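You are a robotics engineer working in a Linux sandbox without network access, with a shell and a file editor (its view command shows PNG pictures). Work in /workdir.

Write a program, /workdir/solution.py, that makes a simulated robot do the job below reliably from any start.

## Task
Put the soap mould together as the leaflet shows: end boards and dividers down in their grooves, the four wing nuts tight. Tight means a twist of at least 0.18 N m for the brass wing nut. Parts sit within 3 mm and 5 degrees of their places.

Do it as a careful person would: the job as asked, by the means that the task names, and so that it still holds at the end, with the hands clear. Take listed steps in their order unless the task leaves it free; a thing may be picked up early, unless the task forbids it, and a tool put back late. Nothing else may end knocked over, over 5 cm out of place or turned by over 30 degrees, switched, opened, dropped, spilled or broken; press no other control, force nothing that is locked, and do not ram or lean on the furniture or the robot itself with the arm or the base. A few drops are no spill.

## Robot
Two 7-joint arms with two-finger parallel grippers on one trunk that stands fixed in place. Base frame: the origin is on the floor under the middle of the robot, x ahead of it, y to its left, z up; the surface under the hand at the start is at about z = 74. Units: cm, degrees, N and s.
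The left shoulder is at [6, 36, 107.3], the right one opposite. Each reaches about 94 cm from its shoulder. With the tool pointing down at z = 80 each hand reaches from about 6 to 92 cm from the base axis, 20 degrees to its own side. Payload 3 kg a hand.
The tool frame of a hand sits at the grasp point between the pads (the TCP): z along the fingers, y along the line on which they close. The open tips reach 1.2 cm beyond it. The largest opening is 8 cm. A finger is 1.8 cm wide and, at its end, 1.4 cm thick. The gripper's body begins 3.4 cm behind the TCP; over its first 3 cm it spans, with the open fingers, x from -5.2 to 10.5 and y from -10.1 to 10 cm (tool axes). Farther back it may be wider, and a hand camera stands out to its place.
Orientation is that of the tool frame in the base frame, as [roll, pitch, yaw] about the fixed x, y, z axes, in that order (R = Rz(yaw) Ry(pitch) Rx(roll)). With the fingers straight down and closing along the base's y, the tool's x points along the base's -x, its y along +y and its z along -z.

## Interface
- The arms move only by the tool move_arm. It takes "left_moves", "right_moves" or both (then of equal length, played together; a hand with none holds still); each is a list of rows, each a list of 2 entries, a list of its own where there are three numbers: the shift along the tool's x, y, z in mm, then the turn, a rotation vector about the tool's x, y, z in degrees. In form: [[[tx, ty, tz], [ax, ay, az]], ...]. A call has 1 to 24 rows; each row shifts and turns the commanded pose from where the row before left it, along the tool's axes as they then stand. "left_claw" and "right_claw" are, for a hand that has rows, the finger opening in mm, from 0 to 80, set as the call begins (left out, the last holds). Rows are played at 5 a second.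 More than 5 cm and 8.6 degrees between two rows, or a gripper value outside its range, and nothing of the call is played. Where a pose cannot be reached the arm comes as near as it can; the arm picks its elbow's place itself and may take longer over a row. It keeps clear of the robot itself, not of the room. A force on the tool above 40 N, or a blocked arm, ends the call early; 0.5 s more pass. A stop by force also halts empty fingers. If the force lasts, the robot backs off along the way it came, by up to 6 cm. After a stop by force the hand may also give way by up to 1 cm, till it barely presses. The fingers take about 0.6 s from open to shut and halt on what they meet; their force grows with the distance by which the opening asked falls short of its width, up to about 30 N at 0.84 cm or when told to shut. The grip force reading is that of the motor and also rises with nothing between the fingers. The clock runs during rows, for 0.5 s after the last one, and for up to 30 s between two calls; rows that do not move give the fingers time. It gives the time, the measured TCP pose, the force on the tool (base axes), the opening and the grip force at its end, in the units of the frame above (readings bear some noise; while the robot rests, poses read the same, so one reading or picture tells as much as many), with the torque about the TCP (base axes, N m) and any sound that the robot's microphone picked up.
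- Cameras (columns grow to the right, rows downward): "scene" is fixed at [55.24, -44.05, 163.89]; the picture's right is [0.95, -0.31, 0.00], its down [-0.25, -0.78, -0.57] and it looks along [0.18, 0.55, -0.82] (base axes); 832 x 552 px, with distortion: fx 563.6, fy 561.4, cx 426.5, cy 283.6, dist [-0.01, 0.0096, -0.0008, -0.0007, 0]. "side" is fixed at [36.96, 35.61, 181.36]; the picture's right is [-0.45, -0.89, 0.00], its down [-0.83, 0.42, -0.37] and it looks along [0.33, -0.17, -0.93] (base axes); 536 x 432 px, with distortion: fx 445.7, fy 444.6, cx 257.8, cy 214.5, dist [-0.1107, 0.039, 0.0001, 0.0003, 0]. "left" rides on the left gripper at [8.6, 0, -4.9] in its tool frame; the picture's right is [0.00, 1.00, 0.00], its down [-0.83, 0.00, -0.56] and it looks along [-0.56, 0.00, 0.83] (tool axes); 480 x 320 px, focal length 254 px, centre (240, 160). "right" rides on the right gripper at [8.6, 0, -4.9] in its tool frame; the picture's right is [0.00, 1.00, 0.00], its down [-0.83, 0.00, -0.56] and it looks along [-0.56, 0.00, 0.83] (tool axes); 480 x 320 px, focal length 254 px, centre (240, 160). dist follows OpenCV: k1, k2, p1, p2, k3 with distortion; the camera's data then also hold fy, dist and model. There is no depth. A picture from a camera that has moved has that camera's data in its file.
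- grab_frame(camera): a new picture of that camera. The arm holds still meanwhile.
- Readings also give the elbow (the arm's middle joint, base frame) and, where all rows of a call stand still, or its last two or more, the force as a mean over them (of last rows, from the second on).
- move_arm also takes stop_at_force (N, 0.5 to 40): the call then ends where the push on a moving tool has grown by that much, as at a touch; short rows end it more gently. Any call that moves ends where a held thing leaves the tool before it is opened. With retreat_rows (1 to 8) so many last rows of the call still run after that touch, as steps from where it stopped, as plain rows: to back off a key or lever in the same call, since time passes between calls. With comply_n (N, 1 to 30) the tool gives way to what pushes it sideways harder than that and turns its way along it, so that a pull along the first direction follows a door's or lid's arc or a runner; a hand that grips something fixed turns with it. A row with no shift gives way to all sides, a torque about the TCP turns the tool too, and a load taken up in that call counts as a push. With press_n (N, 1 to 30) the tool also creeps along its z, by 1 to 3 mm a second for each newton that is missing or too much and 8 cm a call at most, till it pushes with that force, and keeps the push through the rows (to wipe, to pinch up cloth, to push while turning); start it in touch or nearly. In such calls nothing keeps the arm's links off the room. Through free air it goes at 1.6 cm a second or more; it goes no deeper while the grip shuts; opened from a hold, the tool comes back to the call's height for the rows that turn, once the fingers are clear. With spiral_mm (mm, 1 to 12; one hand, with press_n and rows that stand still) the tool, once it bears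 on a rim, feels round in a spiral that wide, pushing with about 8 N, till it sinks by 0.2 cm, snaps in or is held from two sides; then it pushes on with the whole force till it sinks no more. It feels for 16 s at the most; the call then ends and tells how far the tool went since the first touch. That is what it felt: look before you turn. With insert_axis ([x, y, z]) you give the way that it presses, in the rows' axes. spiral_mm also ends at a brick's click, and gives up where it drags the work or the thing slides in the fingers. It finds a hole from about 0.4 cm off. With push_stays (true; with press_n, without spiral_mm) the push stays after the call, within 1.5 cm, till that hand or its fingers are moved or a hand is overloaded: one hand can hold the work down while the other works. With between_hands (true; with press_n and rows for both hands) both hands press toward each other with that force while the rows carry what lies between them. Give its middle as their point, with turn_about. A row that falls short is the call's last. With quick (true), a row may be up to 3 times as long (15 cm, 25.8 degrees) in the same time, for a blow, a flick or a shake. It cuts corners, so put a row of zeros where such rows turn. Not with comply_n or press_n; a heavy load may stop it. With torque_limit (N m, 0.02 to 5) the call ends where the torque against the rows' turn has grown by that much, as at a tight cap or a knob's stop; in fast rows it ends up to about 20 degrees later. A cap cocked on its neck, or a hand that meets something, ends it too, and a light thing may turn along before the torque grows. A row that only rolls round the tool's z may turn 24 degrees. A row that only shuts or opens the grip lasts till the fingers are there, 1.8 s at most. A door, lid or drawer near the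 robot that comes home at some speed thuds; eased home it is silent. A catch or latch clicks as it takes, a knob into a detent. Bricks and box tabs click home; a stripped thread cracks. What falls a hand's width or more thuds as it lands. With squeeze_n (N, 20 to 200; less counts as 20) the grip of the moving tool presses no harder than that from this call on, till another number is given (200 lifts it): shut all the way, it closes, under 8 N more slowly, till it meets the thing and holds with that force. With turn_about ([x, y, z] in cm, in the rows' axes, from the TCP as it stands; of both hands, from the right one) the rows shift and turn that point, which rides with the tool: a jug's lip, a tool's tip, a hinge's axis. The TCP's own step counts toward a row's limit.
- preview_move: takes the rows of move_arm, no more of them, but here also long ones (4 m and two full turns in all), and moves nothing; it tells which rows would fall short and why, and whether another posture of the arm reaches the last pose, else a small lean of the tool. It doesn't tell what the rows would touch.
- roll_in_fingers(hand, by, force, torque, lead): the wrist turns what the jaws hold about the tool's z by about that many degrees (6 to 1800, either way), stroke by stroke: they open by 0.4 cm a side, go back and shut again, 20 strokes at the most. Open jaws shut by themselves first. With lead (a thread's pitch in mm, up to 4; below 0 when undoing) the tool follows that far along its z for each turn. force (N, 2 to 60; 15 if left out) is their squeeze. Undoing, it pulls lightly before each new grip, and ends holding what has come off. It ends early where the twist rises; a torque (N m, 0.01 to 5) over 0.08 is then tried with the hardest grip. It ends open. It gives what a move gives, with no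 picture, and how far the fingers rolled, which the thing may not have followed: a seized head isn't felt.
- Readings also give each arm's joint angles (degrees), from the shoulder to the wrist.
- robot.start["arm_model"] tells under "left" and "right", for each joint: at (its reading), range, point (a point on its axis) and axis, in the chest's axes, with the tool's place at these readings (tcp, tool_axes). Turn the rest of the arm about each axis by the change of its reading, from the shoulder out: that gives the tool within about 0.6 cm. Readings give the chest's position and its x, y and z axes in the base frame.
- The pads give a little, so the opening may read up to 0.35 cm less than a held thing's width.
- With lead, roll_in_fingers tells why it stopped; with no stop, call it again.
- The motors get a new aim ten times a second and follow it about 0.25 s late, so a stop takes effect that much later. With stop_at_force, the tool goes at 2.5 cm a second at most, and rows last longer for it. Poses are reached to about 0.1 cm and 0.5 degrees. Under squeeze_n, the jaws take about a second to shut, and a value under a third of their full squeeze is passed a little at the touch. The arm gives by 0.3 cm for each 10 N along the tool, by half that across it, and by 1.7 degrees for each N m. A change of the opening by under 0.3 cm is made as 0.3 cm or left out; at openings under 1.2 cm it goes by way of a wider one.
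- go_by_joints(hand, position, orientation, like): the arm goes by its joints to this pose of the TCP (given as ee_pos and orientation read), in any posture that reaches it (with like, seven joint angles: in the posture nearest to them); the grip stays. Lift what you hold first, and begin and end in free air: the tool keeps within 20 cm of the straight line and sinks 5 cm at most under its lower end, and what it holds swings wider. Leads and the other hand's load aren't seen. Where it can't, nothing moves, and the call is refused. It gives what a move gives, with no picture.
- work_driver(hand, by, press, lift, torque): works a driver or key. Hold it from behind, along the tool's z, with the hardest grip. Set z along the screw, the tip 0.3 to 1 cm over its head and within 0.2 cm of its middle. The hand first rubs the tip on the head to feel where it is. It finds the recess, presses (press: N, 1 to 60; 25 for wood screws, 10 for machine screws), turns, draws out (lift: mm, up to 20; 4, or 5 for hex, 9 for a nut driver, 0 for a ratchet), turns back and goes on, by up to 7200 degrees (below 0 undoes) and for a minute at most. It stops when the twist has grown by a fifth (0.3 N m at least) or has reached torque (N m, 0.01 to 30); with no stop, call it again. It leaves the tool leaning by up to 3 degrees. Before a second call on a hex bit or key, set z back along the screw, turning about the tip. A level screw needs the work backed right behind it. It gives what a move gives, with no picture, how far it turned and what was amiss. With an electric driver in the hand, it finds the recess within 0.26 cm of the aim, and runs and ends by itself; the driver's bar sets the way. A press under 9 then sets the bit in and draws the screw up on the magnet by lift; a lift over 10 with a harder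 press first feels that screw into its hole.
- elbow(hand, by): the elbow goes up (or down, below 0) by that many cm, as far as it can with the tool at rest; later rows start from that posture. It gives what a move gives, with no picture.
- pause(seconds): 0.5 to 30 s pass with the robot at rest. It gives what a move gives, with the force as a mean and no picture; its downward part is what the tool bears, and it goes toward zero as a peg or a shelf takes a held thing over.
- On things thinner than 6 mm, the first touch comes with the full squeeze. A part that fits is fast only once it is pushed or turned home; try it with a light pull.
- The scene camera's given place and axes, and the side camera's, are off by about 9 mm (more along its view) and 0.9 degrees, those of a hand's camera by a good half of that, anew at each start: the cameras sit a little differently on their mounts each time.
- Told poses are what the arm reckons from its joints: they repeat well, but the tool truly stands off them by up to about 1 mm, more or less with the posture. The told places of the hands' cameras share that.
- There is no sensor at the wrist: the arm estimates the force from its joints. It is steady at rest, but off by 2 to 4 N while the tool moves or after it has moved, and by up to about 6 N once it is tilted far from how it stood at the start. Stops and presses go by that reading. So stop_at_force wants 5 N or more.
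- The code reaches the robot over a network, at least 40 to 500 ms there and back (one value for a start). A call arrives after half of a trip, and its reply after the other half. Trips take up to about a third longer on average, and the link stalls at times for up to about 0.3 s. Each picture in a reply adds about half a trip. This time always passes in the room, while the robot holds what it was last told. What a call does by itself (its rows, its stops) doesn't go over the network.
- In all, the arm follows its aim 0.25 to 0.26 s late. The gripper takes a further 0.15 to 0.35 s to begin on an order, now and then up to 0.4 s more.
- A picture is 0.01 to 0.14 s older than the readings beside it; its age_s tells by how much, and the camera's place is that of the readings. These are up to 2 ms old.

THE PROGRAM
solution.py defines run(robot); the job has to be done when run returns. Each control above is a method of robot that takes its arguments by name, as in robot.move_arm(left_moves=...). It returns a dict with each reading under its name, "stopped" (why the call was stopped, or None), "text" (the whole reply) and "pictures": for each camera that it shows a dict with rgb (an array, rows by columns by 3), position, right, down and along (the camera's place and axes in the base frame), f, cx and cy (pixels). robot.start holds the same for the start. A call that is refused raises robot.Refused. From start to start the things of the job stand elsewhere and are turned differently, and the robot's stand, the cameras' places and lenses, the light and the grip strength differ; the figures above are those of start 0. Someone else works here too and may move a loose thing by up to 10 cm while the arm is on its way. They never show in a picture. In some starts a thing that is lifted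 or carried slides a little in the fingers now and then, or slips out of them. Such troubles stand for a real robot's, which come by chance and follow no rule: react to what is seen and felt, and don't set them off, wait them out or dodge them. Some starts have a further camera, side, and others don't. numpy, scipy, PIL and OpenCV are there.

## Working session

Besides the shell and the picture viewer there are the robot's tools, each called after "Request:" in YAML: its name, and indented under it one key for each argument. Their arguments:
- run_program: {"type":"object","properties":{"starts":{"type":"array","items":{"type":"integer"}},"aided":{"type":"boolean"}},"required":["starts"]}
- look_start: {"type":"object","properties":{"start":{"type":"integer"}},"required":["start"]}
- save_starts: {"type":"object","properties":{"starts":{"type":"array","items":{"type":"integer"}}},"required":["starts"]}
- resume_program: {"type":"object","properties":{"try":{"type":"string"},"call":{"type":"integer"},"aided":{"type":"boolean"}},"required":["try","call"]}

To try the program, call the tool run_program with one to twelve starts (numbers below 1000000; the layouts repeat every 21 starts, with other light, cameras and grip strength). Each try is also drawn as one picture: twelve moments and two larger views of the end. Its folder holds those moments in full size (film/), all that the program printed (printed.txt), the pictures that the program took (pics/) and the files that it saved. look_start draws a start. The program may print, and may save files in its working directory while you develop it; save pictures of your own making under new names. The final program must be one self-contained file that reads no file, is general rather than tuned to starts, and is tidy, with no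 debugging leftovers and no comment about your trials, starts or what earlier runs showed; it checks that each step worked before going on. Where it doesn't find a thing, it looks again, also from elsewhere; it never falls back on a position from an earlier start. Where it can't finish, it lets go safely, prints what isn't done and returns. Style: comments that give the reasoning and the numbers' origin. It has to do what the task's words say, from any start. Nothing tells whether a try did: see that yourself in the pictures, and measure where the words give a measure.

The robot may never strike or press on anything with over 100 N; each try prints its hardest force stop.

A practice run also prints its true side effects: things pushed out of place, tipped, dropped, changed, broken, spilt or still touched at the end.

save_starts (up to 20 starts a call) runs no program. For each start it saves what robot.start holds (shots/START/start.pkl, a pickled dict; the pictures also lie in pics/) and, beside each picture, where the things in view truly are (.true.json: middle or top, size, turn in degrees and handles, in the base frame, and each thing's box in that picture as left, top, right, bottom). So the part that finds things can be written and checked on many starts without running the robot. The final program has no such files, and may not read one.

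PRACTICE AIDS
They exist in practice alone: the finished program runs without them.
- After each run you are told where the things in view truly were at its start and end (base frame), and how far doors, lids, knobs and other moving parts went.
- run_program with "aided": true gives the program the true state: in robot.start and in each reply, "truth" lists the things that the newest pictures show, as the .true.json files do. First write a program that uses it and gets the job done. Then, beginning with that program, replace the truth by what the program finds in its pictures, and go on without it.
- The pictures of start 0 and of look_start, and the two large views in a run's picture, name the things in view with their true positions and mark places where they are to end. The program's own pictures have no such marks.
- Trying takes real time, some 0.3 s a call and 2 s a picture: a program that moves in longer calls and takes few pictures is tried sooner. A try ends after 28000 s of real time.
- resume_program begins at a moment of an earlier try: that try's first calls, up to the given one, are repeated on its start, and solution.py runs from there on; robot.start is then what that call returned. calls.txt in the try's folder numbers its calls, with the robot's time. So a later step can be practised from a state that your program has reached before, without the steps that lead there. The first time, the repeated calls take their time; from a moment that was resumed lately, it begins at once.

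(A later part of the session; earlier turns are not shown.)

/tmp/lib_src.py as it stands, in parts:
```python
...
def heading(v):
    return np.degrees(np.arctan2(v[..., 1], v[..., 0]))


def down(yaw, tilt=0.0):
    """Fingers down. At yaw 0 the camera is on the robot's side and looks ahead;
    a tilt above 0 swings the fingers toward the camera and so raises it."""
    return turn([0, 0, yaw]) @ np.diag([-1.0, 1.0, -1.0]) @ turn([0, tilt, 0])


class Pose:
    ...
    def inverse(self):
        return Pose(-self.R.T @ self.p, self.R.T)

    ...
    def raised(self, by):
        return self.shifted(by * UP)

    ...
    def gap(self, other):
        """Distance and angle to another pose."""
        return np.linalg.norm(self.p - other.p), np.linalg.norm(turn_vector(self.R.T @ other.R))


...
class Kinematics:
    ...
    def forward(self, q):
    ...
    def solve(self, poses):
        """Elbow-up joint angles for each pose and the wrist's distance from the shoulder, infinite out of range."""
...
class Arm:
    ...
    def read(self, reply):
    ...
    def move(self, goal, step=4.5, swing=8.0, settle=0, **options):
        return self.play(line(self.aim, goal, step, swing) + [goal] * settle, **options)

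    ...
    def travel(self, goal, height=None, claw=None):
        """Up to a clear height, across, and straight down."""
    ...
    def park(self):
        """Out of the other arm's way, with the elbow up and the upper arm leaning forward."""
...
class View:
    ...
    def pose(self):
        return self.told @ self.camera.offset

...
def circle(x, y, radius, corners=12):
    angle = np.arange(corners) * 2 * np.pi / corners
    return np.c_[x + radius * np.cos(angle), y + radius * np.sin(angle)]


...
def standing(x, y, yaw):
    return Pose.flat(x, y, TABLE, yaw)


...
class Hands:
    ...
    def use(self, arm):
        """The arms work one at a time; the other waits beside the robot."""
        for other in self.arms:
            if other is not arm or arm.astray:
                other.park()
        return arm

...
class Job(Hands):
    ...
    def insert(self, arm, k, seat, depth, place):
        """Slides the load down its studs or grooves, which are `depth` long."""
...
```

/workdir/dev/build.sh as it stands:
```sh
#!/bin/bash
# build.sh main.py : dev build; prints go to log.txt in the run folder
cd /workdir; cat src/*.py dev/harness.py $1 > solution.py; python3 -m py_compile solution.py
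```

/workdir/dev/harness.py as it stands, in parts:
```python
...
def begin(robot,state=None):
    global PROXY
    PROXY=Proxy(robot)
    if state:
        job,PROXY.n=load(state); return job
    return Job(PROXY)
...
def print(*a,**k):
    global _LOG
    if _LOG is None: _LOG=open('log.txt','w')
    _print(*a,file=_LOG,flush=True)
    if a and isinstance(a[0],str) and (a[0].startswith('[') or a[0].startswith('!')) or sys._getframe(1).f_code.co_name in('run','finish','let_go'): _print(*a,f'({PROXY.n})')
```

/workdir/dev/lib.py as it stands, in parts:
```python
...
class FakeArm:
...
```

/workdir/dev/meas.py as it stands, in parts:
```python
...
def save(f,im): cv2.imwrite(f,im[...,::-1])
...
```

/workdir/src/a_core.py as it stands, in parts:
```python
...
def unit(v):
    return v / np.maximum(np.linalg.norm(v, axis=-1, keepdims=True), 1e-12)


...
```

View /workdir/runs/033_start21/film.png

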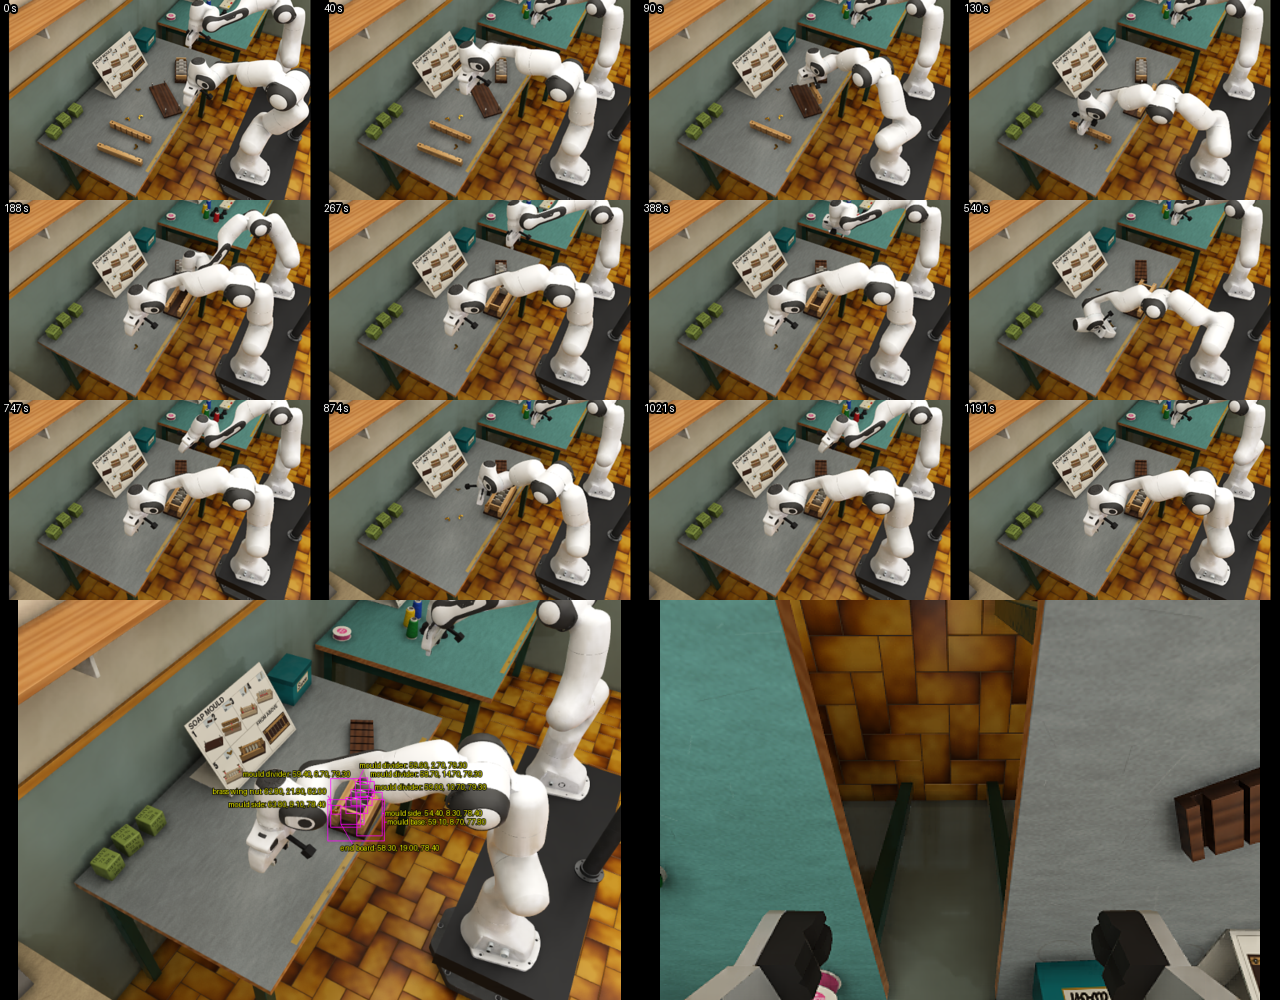

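```bash
cd /workdir && dev/py <<'E'
for name,q,base in (('left',[6,86,16,39,-35,10,-161],(59.1,8.7,-85)),('left',[0,84,35,46,-70,17,-145],(62.6,5.8,96)),('right',[7,75,17,57,-53,7,-145],(61.4,3,-89))):
    a=FakeArm(name).kinematics
    t,R,pts,ax=a.forward(np.array([q],float)); W=pts[0,4]; B=standing(*base).inverse()
    print(name,'tcp',t[0],'W',W,'ax5',ax[0,4],'ax6',ax[0,5],'ax7',ax[0,6])
    for back in (0,10,20):
      for s in (-10,0,10):
        p=W+s*ax[0,5]-back*ax[0,4]*np.sign(ax[0,4,0]); l=B(p); d=np.linalg.norm(np.maximum(np.abs(l-[0,0,4])-[14.4,5.9,4],0))
        print('   ',back,s,p.round(1),'to mould',d.round(1))
E
python3 - <<'E'
from PIL import Image
ims=[Image.open(f'/workdir/runs/{r}').crop(b).resize((480,360),Image.LANCZOS) for r,b in (('033_start21/film/09_874s.png',(280,40,560,250)),('033_start21/film/04_188s.png',(240,20,560,260)))]
o=Image.new('RGB',(960,360)); [o.paste(i,(480*k,0)) for k,i in enumerate(ims)]; o.save('/tmp/s.png')
E
```

```text
left tcp [92.63  13.942 79.037] W [73.087 21.743 86.994] ax5 [-0.795  0.258  0.549] ax6 [0.439 0.869 0.227] ax7 [-0.71   0.181  0.681]
    0 -10 [68.7 13.1 84.7] to mould 4.9
    0 0 [73.1 21.7 87. ] to mould 10.4
    0 10 [77.5 30.4 89.3] to mould 17.0
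    10 -10 [60.7 15.6 90.2] to mould 8.2
    10 0 [65.1 24.3 92.5] to mould 10.6
    10 10 [69.5 33.  94.8] to mould 16.9
    20 -10 [52.8 18.2 95.7] to mould 13.7
    20 0 [57.2 26.9 98. ] to mould 16.5
    20 10 [ 61.6  35.6 100.3] to mould 21.9
left tcp [89.658  7.977 79.738] W [72.432 18.712 89.437] ax5 [-0.752  0.413  0.514] ax6 [0.637 0.654 0.407] ax7 [-0.67   0.21   0.712]
    0 -10 [66.1 12.2 85.4] to mould 3.4
    0 0 [72.4 18.7 89.4] to mould 9.1
    0 10 [78.8 25.3 93.5] to mould 17.1
    10 -10 [58.5 16.3 90.5] to mould 8.5
    10 0 [64.9 22.8 94.6] to mould 12.8
    10 10 [71.3 29.4 98.6] to mould 19.2
    20 -10 [51.  20.4 95.6] to mould 14.3
    20 0 [57.4 27.  99.7] to mould 19.1
    20 10 [ 63.8  33.5 103.8] to mould 25.4
right tcp [87.252 -5.927 79.849] W [ 70.526 -17.497  89.459] ax5 [ 0.698  0.333 -0.634] ax6 [-0.666  0.626 -0.405] ax7 [ 0.661  0.244 -0.709]
    0 -10 [ 77.2 -23.8  93.5] to mould 19.5
    0 0 [ 70.5 -17.5  89.5] to mould 10.1
    0 10 [ 63.9 -11.2  85.4] to mould 3.4
    10 -10 [ 70.2 -27.1  99.8] to mould 24.0
    10 0 [ 63.5 -20.8  95.8] to mould 16.7
    10 10 [ 56.9 -14.6  91.7] to mould 10.2
    20 -10 [ 63.2 -30.4 106.2] to mould 30.8
    20 0 [ 56.6 -24.1 102.1] to mould 23.8
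    20 10 [ 49.9 -17.9  98.1] to mould 18.3
```

View /tmp/s.png

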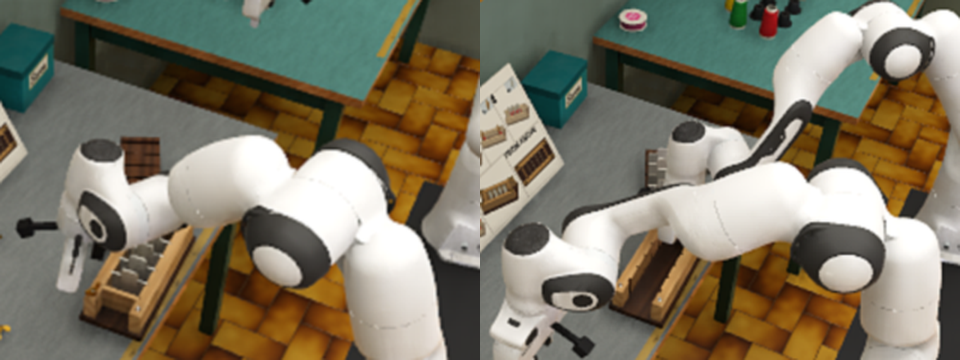

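```bash
cd /workdir && cat > dev/x6.py <<'E'
def run(robot):
    job=begin(robot); R=PROXY
    for arm,p in ((job.left,[89.4,7.4,92]),(job.right,[87.2,-5.8,92])):
        job.use(arm); arm.park(); az=heading(np.array(p)-arm.kinematics.shoulder)
        goal=Pose(p,down(az+180,45)); arm.travel(goal); print('!',arm.name,arm.joints,'nominal',arm.kinematics.solve([goal])[0].round())
        for by in (5,):
            r=R.elbow(hand=arm.name,by=by); arm.read(r); print('! elbow',arm.joints,r[arm.name+'_elbow'],arm.pose.gap(goal),r['text'][:200].replace('\n',' | '))
        arm.move(goal.raised(-3),step=.5); print('! down',arm.joints,arm.pose.gap(goal.raised(-3)))
        arm.move(goal); arm.park(); arm.travel(goal); print('! again',arm.joints)
        e=Rotation.from_matrix(goal.R).as_euler('xyz',degrees=True)
        r=R.go_by_joints(hand=arm.name,position=list(p),orientation=e.tolist(),like=arm.kinematics.solve([goal])[0][0].tolist()); arm.read(r); print('! joints',arm.joints,arm.pose.gap(goal),r['text'][:200].replace('\n',' | '))
        arm.move(goal.raised(-3),step=.5); print('! down',arm.joints,arm.pose.gap(goal.raised(-3)))
        arm.move(goal)
E
dev/build.sh dev/x6.py
```

```text
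(no output)
```

Request:
run_program:
  starts: [34]

```text
start 34: the program ran to its end; ended at 73 s after 31 calls; force stops 0; side effects: none; picture: runs/034_start34/film.png
truly, at the start (base frame, cm): mould base middle [73.0, -4.9, 77.8], turned 174.0 degrees; mould side middle [74.0, 34.5, 76.6], turned 0.0 degrees; mould side middle [70.0, 43.5, 76.6], turned 180.0 degrees; end board middle [81.6, -19.7, 77.4], turned -96.0 degrees; mould divider middle [81.2, -23.7, 78.3], turned -96.0 degrees; mould divider middle [80.7, -27.7, 78.3], turned -96.0 degrees; mould divider middle [80.3, -31.6, 78.3], turned -96.0 degrees; mould divider middle [79.8, -35.6, 78.3], turned -96.0 degrees; end board middle [79.4, -39.6, 77.4], turned -96.0 degrees; brass wing nut middle [64.2, 20.9, 74.6], turned 153.0 degrees; brass wing nut middle [79.4, 28.8, 74.6], turned 155.0 degrees; brass wing nut middle [89.4, 7.3, 74.6], turned -116.0 degrees; brass wing nut middle [69.6, 10.0, 74.6], turned 134.0 degrees; slotted block middle [80.5, -29.6, 75.2], turned -96.0 degrees
truly, at the end (base frame, cm): mould base middle [73.0, -4.9, 77.8], turned 174.0 degrees; mould side middle [74.0, 34.5, 76.6], turned 0.0 degrees; mould side middle [70.0, 43.5, 76.6], turned 180.0 degrees; end board middle [81.6, -19.7, 77.4], turned -96.0 degrees; mould divider middle [81.2, -23.7, 78.3], turned -96.0 degrees; mould divider middle [80.7, -27.7, 78.3], turned -96.0 degrees; mould divider middle [80.3, -31.6, 78.3], turned -96.0 degrees; mould divider middle [79.8, -35.6, 78.3], turned -96.0 degrees; end board middle [79.4, -39.6, 77.4], turned -96.0 degrees; brass wing nut middle [64.2, 20.9, 74.6], turned 153.0 degrees; brass wing nut middle [79.4, 28.8,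 74.6], turned 155.0 degrees; brass wing nut middle [89.4, 7.3, 74.6], turned -116.0 degrees; brass wing nut middle [69.6, 10.0, 74.6], turned 134.0 degrees; leaflet middle [107.6, 0.7, 87.3], turned -87.0 degrees; slotted block middle [80.5, -29.6, 75.2], turned -96.0 degrees
! left [   6.9   61.3   15.9   64.4  -35.5   12.2 -157.8] nominal [[  19.   59.    0.   67.   -0.    9. -180.]] (6)
! elbow [  13.9   59.8    6.2   66.   -15.7    9.7 -169.5] [36.28, 27.6, 116.1] (np.float64(0.055875243532121456), np.float64(0.253530710367464)) clock: 13.4 | left_ee_pos: [89.43, 7.43, 91.94] | left_orientation: [180.0, -44.9, -18.7] | left_contact_force: [-0.7, 0.1, -1.7] | left_wrist_torque: [0.09, -0.11, 0.31] | left_opening: 8.0 | left_finger_force:  (7)
! down [  14.4   63.5    5.6   63.7  -16.3    8.3 -168.7] (np.float64(0.14214532530094257), np.float64(0.23297603927817584)) (8)
! again [  13.7   59.9    6.7   65.9  -15.9    9.7 -169.7] (13)
! joints [  16.5   59.4    3.1   66.5   -6.8    9.2 -175.7] (np.float64(0.07197061954759755), np.float64(0.14167326636012334)) clock: 31.0 | left_ee_pos: [89.42, 7.43, 92.05] | left_orientation: [179.8, -45.0, -18.8] | left_contact_force: [-0.8, -0.9, -1.9] | left_wrist_torque: [0.26, -0.29, 0.26] | left_opening: 8.0 | left_finger_force: (14)
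! down [  17.6   62.8    1.6   65.    -3.4    7.3 -178. ] (np.float64(0.19493097599475515), np.float64(0.17821443886028504)) (15)
! right [   8.1   57.4   14.5   71.2  -36.8    9.3 -155.3] nominal [[  20.   56.    0.   73.   -0.    6. -180.]] (21)
! elbow [  15.1   56.     5.8   72.9  -16.2    6.7 -168.7] [35.5, -27.09, 118.1] (np.float64(0.09868282926323546), np.float64(0.36383490722225537)) clock: 50.8 | left_ee_pos: [62.04, 55.98, 99.98] | left_orientation: [-179.9, 0.0, -180.0] | left_contact_force: [-0.5, -1.3, -0.7] | left_wrist_torque: [0.28, 0.03, 0.15] | left_opening: 8.0 | left_finger_force: (22)
! down [  15.5   59.6    5.1   71.1  -16.9    4.5 -167.9] (np.float64(0.12479201089460898), np.float64(0.24983077708216433)) (23)
! again [  15.3   56.2    5.4   72.8  -16.9    6.2 -167.8] (28)
! joints [  19.1   55.7    1.3   73.5   -5.1    5.6 -176. ] (np.float64(0.07130361535081556), np.float64(0.220068228733575)) clock: 69.9 | left_ee_pos: [62.03, 56.01, 99.99] | left_orientation: [-179.9, 0.0, -180.0] | left_contact_force: [-0.9, -1.4, -0.9] | left_wrist_torque: [0.22, 0.13, 0.07] | left_opening: 8.0 | left_finger_force: (29)
! down [  19.1   59.3    1.2   71.8   -5.7    3.8 -175.4] (np.float64(0.07103052816834671), np.float64(0.220068228733575)) (30)
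```

```bash
cd /workdir && grep -n "^  base\|^survey\|add side" runs/033_start24/log.txt | cut -c1-200 | sed 's/  */ /g' | awk '/survey/{print $1,$2,$3,$4; next}{print}' | tail -42; grep "^survey 6[0-9][0-9]\|^survey 3[0-9][0-9]" runs/033_start27/log.txt runs/033_start34/log.txt | grep -o "^[^\[]*\|('wing nut'[^)]*)" | tr '\n' ' '
```

```text
31: add side [74.07 33.95 76.57] [0.62 0.88]
37:survey 39 took 6.8
476: base [69.71 -1.32 73.69] [0.57 0.73 0.74 0.8 ]
477: add side [65.57 -3.65 78.41] [0.8]
478: add side [73.74 1.06 78.38] [0.74]
496:survey 328 took 9.5
704: base [66.7 10.32 74.05] [0.61 0.78 0.69 0.77]
705: add side [61.96 10.71 78.45] [0.86]
713: add side [71.97 9.92 76.89] [0.21 0.19]
722:survey 487 took 6.4
758: base [65.25 4.14 74.02] [0.65 0.78 0.71 0.79]
759: add side [60.53 4.25 78.44] [0.85]
760: add side [69.96 4.08 78.4 ] [0.67]
774:survey 537 took 6.1
851: base [65.3 4.16 74.05] [0.65 0.79 0.72 0.8 ]
852: add side [60.52 4.27 78.46] [0.87]
853: add side [69.95 4.07 78.4 ] [0.68]
867:survey 612 took 7.6
911: base [65.23 4.19 74.07] [0.64 0.78 0.71 0.79]
912: add side [60.54 4.25 78.45] [0.85]
913: add side [69.96 4.06 78.41] [0.68]
927:survey 667 took 7.3
1335: base [65.32 4.38 73.96] [0.65 0.76 0.69 0.75]
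1336: add side [60.57 4.47 78.45] [0.79]
1344: add side [70.49 5.42 77.09] [0.19 0.19]
1353:survey 985 took 5.6
1377: base [65.28 4.38 74.08] [0.65 0.76 0.7 0.76]
1378: add side [60.59 4.46 78.44] [0.78]
1386: add side [70.49 5.35 77.1 ] [0.19 0.2 ]
1395:survey 1024 took 4.6
1419: base [65.29 4.38 74.08] [0.65 0.76 0.69 0.76]
1420: add side [60.57 4.47 78.45] [0.8]
1421: add side [69.99 4.23 78.41] [0.63]
1434:survey 1062 took 6.6
1511: base [65.33 4.34 74.06] [0.67 0.77 0.7 0.76]
1512: add side [60.6 4.45 78.44] [0.78]
1520: add side [70.52 5.52 77.08] [0.19 0.2 ]
1529:survey 1142 took 5.6
1553: base [65.3 4.37 74.08] [0.65 0.76 0.69 0.76]
1554: add side [60.59 4.46 78.44] [0.8]
1555: add side [70.01 4.24 78.4 ] [0.63]
1568:survey 1180 took 6.7
runs/033_start27/log.txt:survey 681 took 6.9  ('wing nut', 0, [74.0, -1.5, 82.1]) ('wing nut', 2, [68.5, 23.4, 82.0]) ('wing nut', 3, [59.3, 21.4, 82.1]) ('wing nut', None, [68.9, 38.9, 75.1]) runs/033_start34/log.txt:survey 303 took 6.6  ('wing nut', None, [89.5, 7.3, 74.7]) ('wing nut', None, [79.5, 28.8, 74.6]) ('wing nut', None, [72.4, 29.2, 75.1]) ('wing nut', None, [79.1, 20.0, 75.1]) runs/033_start34/log.txt:survey 345 took 6.8  ('wing nut', None, [89.5, 7.3, 74.7]) ('wing nut', None, [79.5, 28.8, 74.6]) ('wing nut', None, [72.5, 18.5, 75.1]) ('wing nut', None, [72.4, 29.3, 75.1]) runs/033_start34/log.txt:survey 656 took 6.9  ('wing nut', 0, [68.6, -6.4, 82.1]) ('wing nut', 2, [66.1, 19.0, 82.1]) ('wing nut', 3, [56.8, 18.1, 82.1]) ('wing nut', None, [89.5, 7.3, 74.7]) 
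```

```bash
cd /workdir && grep "^== \|^Looking\|add wing" runs/033_start27/log.txt | awk '$1!="==" || $3>270' | cut -c1-100 | sed 's/  */ /g' | tail -42 | tr '\n' ';'; echo; dev/lg 033_start34 300 306 200 | tail -9
```

```text
== move_nut 508 t=902.1 ['wing nut'];== take 508 t=902.1 ['left', 'wing nut']; add wing nut [69.94 37.99 74.6 ] [0.96 0.54 0.55 0.46];== move_nut 523 t=928.1 ['wing nut'];== take 523 t=928.1 ['left', 'wing nut']; add wing nut [58.01 38.09 75.03] [0.2 0.22 0.2 0.38]; add wing nut [57.98 41.79 74.61] [0.29 0.27 0.16 0.23]; add wing nut [58.02 34.96 75.02] [0.18 0.26 0.21 0.31]; add wing nut [58.73 24.62 74.68] [0.21 0.32 0.35 0.25]; add wing nut [70.28 38.34 75. ] [0.35 0.26 0.27 0.9 ];== take 538 t=958.5 ['left', 'wing nut'];== start_thread 544 t=969.6 ['left', 0];== screw_down 564 t=996.3 ['left', 0];== move_nut 613 t=1131.7 ['wing nut'];== take 613 t=1131.7 ['left', 'wing nut']; add wing nut [67.95 38.01 74.61] [0.9 0.78 0.8 0.23];== move_nut 628 t=1160.9 ['wing nut'];== take 628 t=1160.9 ['left', 'wing nut']; add wing nut [58.01 38.14 75.02] [0.26 0.23 0.16 0.37]; add wing nut [57.98 40.73 75.02] [0.26 0.17 0.22 0.3 ]; add wing nut [58.63 25.15 74.69] [0.26 0.25 0.28 0.23]; add wing nut [57.99 35.21 75.02] [0.25 0.2 0.14 0.31]; add wing nut [57.97 43.67 75.02] [0.29 0.23 0.17 0.33];Looking again: a wing nut was not found.;== let_go 642 t=1186.6 [];== survey 645 t=1190.0 []; add wing nut [73.97 -1.52 82.09] [0.39 0.35 0.36 0.35 0.38 0.36 0.44 0.61 0.92 0.92 0.78 0.48]; add wing nut [68.46 23.4 82.04] [0.98 0.52 0.43 0.39 0.39 0.39 0.37 0.39 0.45 0.45 0.96 0.98]; add wing nut [59.26 21.4 82.08] [0.77 0.44 0.45 0.42 0.4 0.41 0.43 0.42 0.49 0.47 0.89 0.9 ]; add wing nut [68.88 38.9 75.07] [0.43 0.46 0.41 0.89];== mount_sides 681 t=1248.5 [];== insert_boards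 681 t=1248.5 ['end board'];== insert_boards 681 t=1248.5 ['divider'];== fit_nuts 681 t=1248.5 [];== take 681 t=1248.5 ['left', 'wing nut'];== start_thread 688 t=1269.0 ['left', 1];== screw_down 704 t=1295.2 ['left', 1];== survey 752 t=1429.2 []; add wing nut [73.89 -1.51 82.11] [0.41 0.4 0.4 0.37 0.4 0.37 0.46 0.62 0.92 0.94 0.76 0.5 ]; add wing nut [64.71 -3.45 82.11] [0.42 0.44 0.4 0.39 0.39 0.4 0.41 0.43 0.64 0.92 0.93 0.9 ]; add wing nut [68.48 23.41 82.06] [0.99 0.52 0.42 0.38 0.37 0.39 0.37 0.39 0.45 0.46 0.97 0.99]; add wing nut [59.28 21.45 82.08] [0.8 0.45 0.44 0.41 0.39 0.41 0.45 0.44 0.48 0.5 0.89 0.89];
== mount_sides 303 t=417.7 []
== insert_boards 303 t=417.7 ['end board']
== insert_boards 303 t=417.7 ['divider']
== fit_nuts 303 t=417.7 []
== take 303 t=417.7 ['left', 'wing nut']
305 t431.6 l t<close_on n30 p[79.1 20.01 81.88] e[0.03 0.01 -0.02] F[-0.4 -0.5 1.6] Tz0.09 o4.8
 fit wing nut share 0.00 [79.07 20. 74.09] r[0. 0. 142.11] d[0. 0. 0.] [0. 0. 0.]
Looking again: the wing nut is not where it was.
== let_go 306 t=431.6 []
```

```bash
cd /workdir && grep -h "STOP" runs/033_start*/log.txt | grep -v "torque against\|blocked\|screw<" | sed 's/ q\[[^]]*\]//; s/  */ /g' | cut -c1-190 | head -24; for s in 21 24 27 32 34 38; do grep "add end\|add divider" runs/033_start$s/log.txt | awk -F'[][]' '{split($2,p," "); if (p[2]>-9 && p[3]>78) printf "%s%s ", substr($1,7,1), $4}' | cut -c1-220; echo; done
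```

```text
162 t253.7 r travel<over_mould n14 p[ 73.61 -20.33 89.28] e[ 13.99 -27.03 -0.27] F[-0.6 1.7 1.1] Tz-0.02 o0.0 STOP stopped in row 4 (right hand): the held thing left the tool; the comma
230 t370.5 r travel<over_mould n14 p[ 71.86 -16.68 88.67] e[ 12.36 -27.39 -0.94] F[-1.3 0.5 0.7] Tz0.09 o0.0 STOP stopped in row 4 (right hand): the held thing left the tool; the comma
66 t113.5 l move<insert n15 p[72.9 0.48 80.35] e[0.01 0.02 0.26] F[ 0.6 -0.3 -3.2] Tz0.11 o2.39 STOP stopped in row 15 (left hand): the force on the tool changed by as muc
288 t462.4 l travel<put_down n34 p[78.21 11.6 82.37] e[ 13.93 -28.67 5.04] F[ 0.3 0.6 -1.5] Tz0.25 o0.0 STOP stopped in row 4 (left hand): the held thing left the tool; the comman
446 t800.9 l travel<put_down n21 p[89.37 14.64 85.3 ] e[ 25.26 -23.41 7.69] F[ 2.7 -2.2 0.2] Tz0.47 o0.0 STOP stopped in row 5 (left hand): the held thing left the tool; the comman
558 t1001.1 l move<lower n5 p[63.92 31.82 75.68] e[ 0.01 -0.03 0.09] F[ 0.9 -1.1 -0.8] Tz0.63 o1.18 STOP stopped in row 5 (left hand): the force on the tool changed by as much
573 t1026.2 l travel<let_go n23 p[77.96 29.11 83.35] e[14.97 -3.31 5.19] F[ 0.1 2.2 -0.2] Tz0.28 o0.47 STOP stopped in row 4 (left hand): the held thing left the tool; the comman
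623 t1126.0 l move<lower n5 p[63.9 31.95 75.97] e[ 0.04 -0. 0.35] F[-0.5 3.7 3.8] Tz0.11 o0.96 STOP stopped in row 5 (left hand): the force on the tool changed by as much
672 t1226.5 l move<lower n9 p[88.86 16.76 75.52] e[-0.07 -0.03 -0.1 ] F[-0.5 -1.6 1.5] Tz0.37 o3.72 STOP stopped in row 9 (left hand): the force on the tool passed its limit a
328 t536.5 l move<lower n5 p[59.95 29.91 75.9 ] e[-0.02 -0. 0.33] F[-0.6 -1.5 -1.8] Tz0.05 o0.97 STOP stopped in row 5 (left hand): the force on the tool changed by as much
383 t646.6 l move<lower n6 p[59.96 29.93 75.88] e[-0.01 0.03 0.32] F[-0.9 -0.9 -0.7] Tz0.06 o0.95 STOP stopped in row 6 (left hand): the force on the tool changed by as much
438 t757.0 l move<lower n5 p[59.97 30. 75.9 ] e[0. 0.09 0.34] F[-1.2 -1.2 1.1] Tz0.11 o0.95 STOP stopped in row 5 (left hand): the force on the tool changed by as much
494 t869.8 l move<lower n6 p[60.01 29.93 75.93] e[0.05 0.02 0.37] F[-0.4 -2.1 -0.4] Tz0.12 o0.97 STOP stopped in row 6 (left hand): the force on the tool changed by as much
549 t978.8 l move<lower n5 p[60.02 30. 75.96] e[0.06 0.08 0.4 ] F[-1.9 -1.9 1. ] Tz0.11 o0.97 STOP stopped in row 5 (left hand): the force on the tool changed by as much
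604 t1090.9 l move<lower n6 p[59.98 29.94 75.92] e[0.02 0.02 0.36] F[ 0.9 -3.6 1.6] Tz-0.01 o0.95 STOP stopped in row 6 (left hand): the force on the tool changed by as much
263 t362.7 l travel<over_mould n33 p[76.56 21.1 85.7 ] e[10.4 2.15 -0.34] F[-0.4 0.2 -0.7] Tz-0.02 o1.04 STOP stopped in row 6 (left hand): the held thing left the tool; the comman
d0.93 d0.02 d0.04 d0.06 e1. e1. d0.95 d0.92 d0.07 d0.04 e1. e1. d0.95 d0.93 d0.92 d0.93 e1. e0.99 d0.94 d0.93 d0.92 d0.91 e1. e0.99 d0.94 d0.93 d0.92 d0.92 e1. e0.99 d0.92 d0.92 d0.91 d0.91 e1. e0.99 d0.93 d0.9 d0.91 d0.

d0.89 d0.9 d0.96 d0.93 e1. d0.91 d0.91 d0.91 d0.92 e1. e1. d0.92 d0.91 d0.9 d0.93 e1. e1. d0.93 d0.91 d0.89 d0.93 e1. e1. d0.93 d0.91 d0.89 d0.91 e1. e1. d0.92 d0.9 d0.89 d0.92 e1. e0.98 

d0.91 d0.91 d0.91 d0.91 e1. e1. d0.9 d0.91 d0.89 d0.91 e0.99 e1. 

d0.92 d0.94 d0.93 d0.91 e1. e0.99 d0.94 d0.93 d0.93 d0.91 e1. e0.99 d0.93 d0.94 d0.93 d0.91 e1. e0.99 d0.93 d0.93 d0.94 d0.92 e1. e0.99 d0.92 d0.93 d0.94 d0.9 e1. e0.99 

d0.92 d0.92 d0.91 d0.92 e1. e1. d0.94 d0.91 d0.92 d0.92 e1. e1. d0.94 d0.91 d0.91 d0.94 e1. e1. d0.94 d0.9 d0.92 d0.9 e1. e0.99 d0.94 d0.91 d0.91 d0.91 e1. e0.99 d0.94 d0.9 d0.91 d0.92 e1. e1. d0.96 d0.91 d0.92 d0.93 e1.

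d0.94 d0.93 d0.91 d0.9 e1. e0.99 d0.93 d0.94 d0.91 d0.91 e1. e1. d0.92 d0.93 d0.92 d0.9 e1. e1. d0.92 d0.93 d0.92 d0.92 e1. e1. d0.95 d0.93 d0.91 d0.9 e1. e1. 
```

```bash
cd /workdir && ls runs/033_start27/pics | grep "^6[34]" | tr '\n' ' '; python3 - <<'E'
from PIL import Image
import glob
f=sorted(glob.glob('/workdir/runs/033_start27/v_064*.png'))+sorted(glob.glob('/workdir/runs/033_start27/v_053*.png'))
print(f)
o=Image.new('RGB',(960,320)); o.paste(Image.open([x for x in f if 'v_064' in x][-1]),(0,0)); o.paste(Image.open([x for x in f if 'v_053' in x][-1]),(480,0)); o.save('/tmp/s.png')
E
```

```text
['/workdir/runs/033_start27/v_0642.png', '/workdir/runs/033_start27/v_0530.png', '/workdir/runs/033_start27/v_0533.png', '/workdir/runs/033_start27/v_0538.png']
```

View /tmp/s.png

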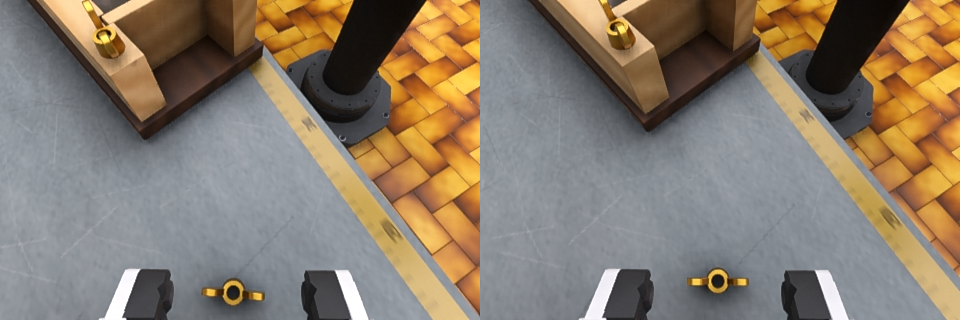

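```bash
cd /workdir && cat > /tmp/ed.py <<'E'
def sub(f,a,b):
    f='/workdir/src/'+f; s=open(f).read(); assert s.count(a)==1,(f,a,s.count(a)); open(f,'w').write(s.replace(a,b))
def between(f,a,b,new):
    f='/workdir/src/'+f; s=open(f).read(); assert s.count(a)==1,(f,a,s.count(a)); i=s.index(a); j=s.index(b,i+1) if b else len(s); open(f,'w').write(s[:i]+new+s[j:])
E
python3 - <<'E'
import sys; sys.path.insert(0,'/tmp')
from ed import *
between('a_core.py','    def solve(self, poses):','        p, R = np.array([x.p','''    def solve(self, poses):
        """Elbow-up joint angles for each pose and the wrist's distance from the shoulder, infinite out of range."""
''')
between('a_core.py','    def reaches(self, poses, strained=False):',None,'''    def within(self, q, stretch, strained=False):
        """Unless strained, the elbow and the wrist both keep a bend."""
        return stretch < self.UTMOST_REACH if strained else (stretch < self.EASY_REACH) & (q[:, 5] > 12)

    def reaches(self, pose):
        return self.within(*self.solve([pose]))[0]

    def forearm(self, q):
        """Points on the forearm's end, which lies beside the wrist toward the other arm and is 11 cm thick.

        It swings down with the elbow's drift, so it counts the thicker the farther out.
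        """
        _, _, points, axes = self.forward(q)
        back, inward = -self.swing * self.FORE * axes[:, 4], self.swing * self.FORE * axes[:, 5]
        local = np.array([[x, s, z] for s in (-6, -2, 2, 6, 10, 13) for along in (0, 5)
                          for x, z in circle(along, 0, 5.5 + 0.2 * max(s, 0))])
        return points[:, 4:5] + local @ np.stack([back, inward, np.cross(back, inward)], 1)
''')
E
dev/py <<'E'
for n in('left','right'):
    a=FakeArm(n).kinematics; print(n,a.swing,a.spin,a.axes[4]@unit(a.points[3]-a.points[4]),a.axes[5])
E
```

```text
left -1.0 1.0 0.9777014164925911 [0.101 0.995 0.   ]
right 1.0 -1.0 -0.9776524875977478 [-0.413  0.911 -0.001]
```

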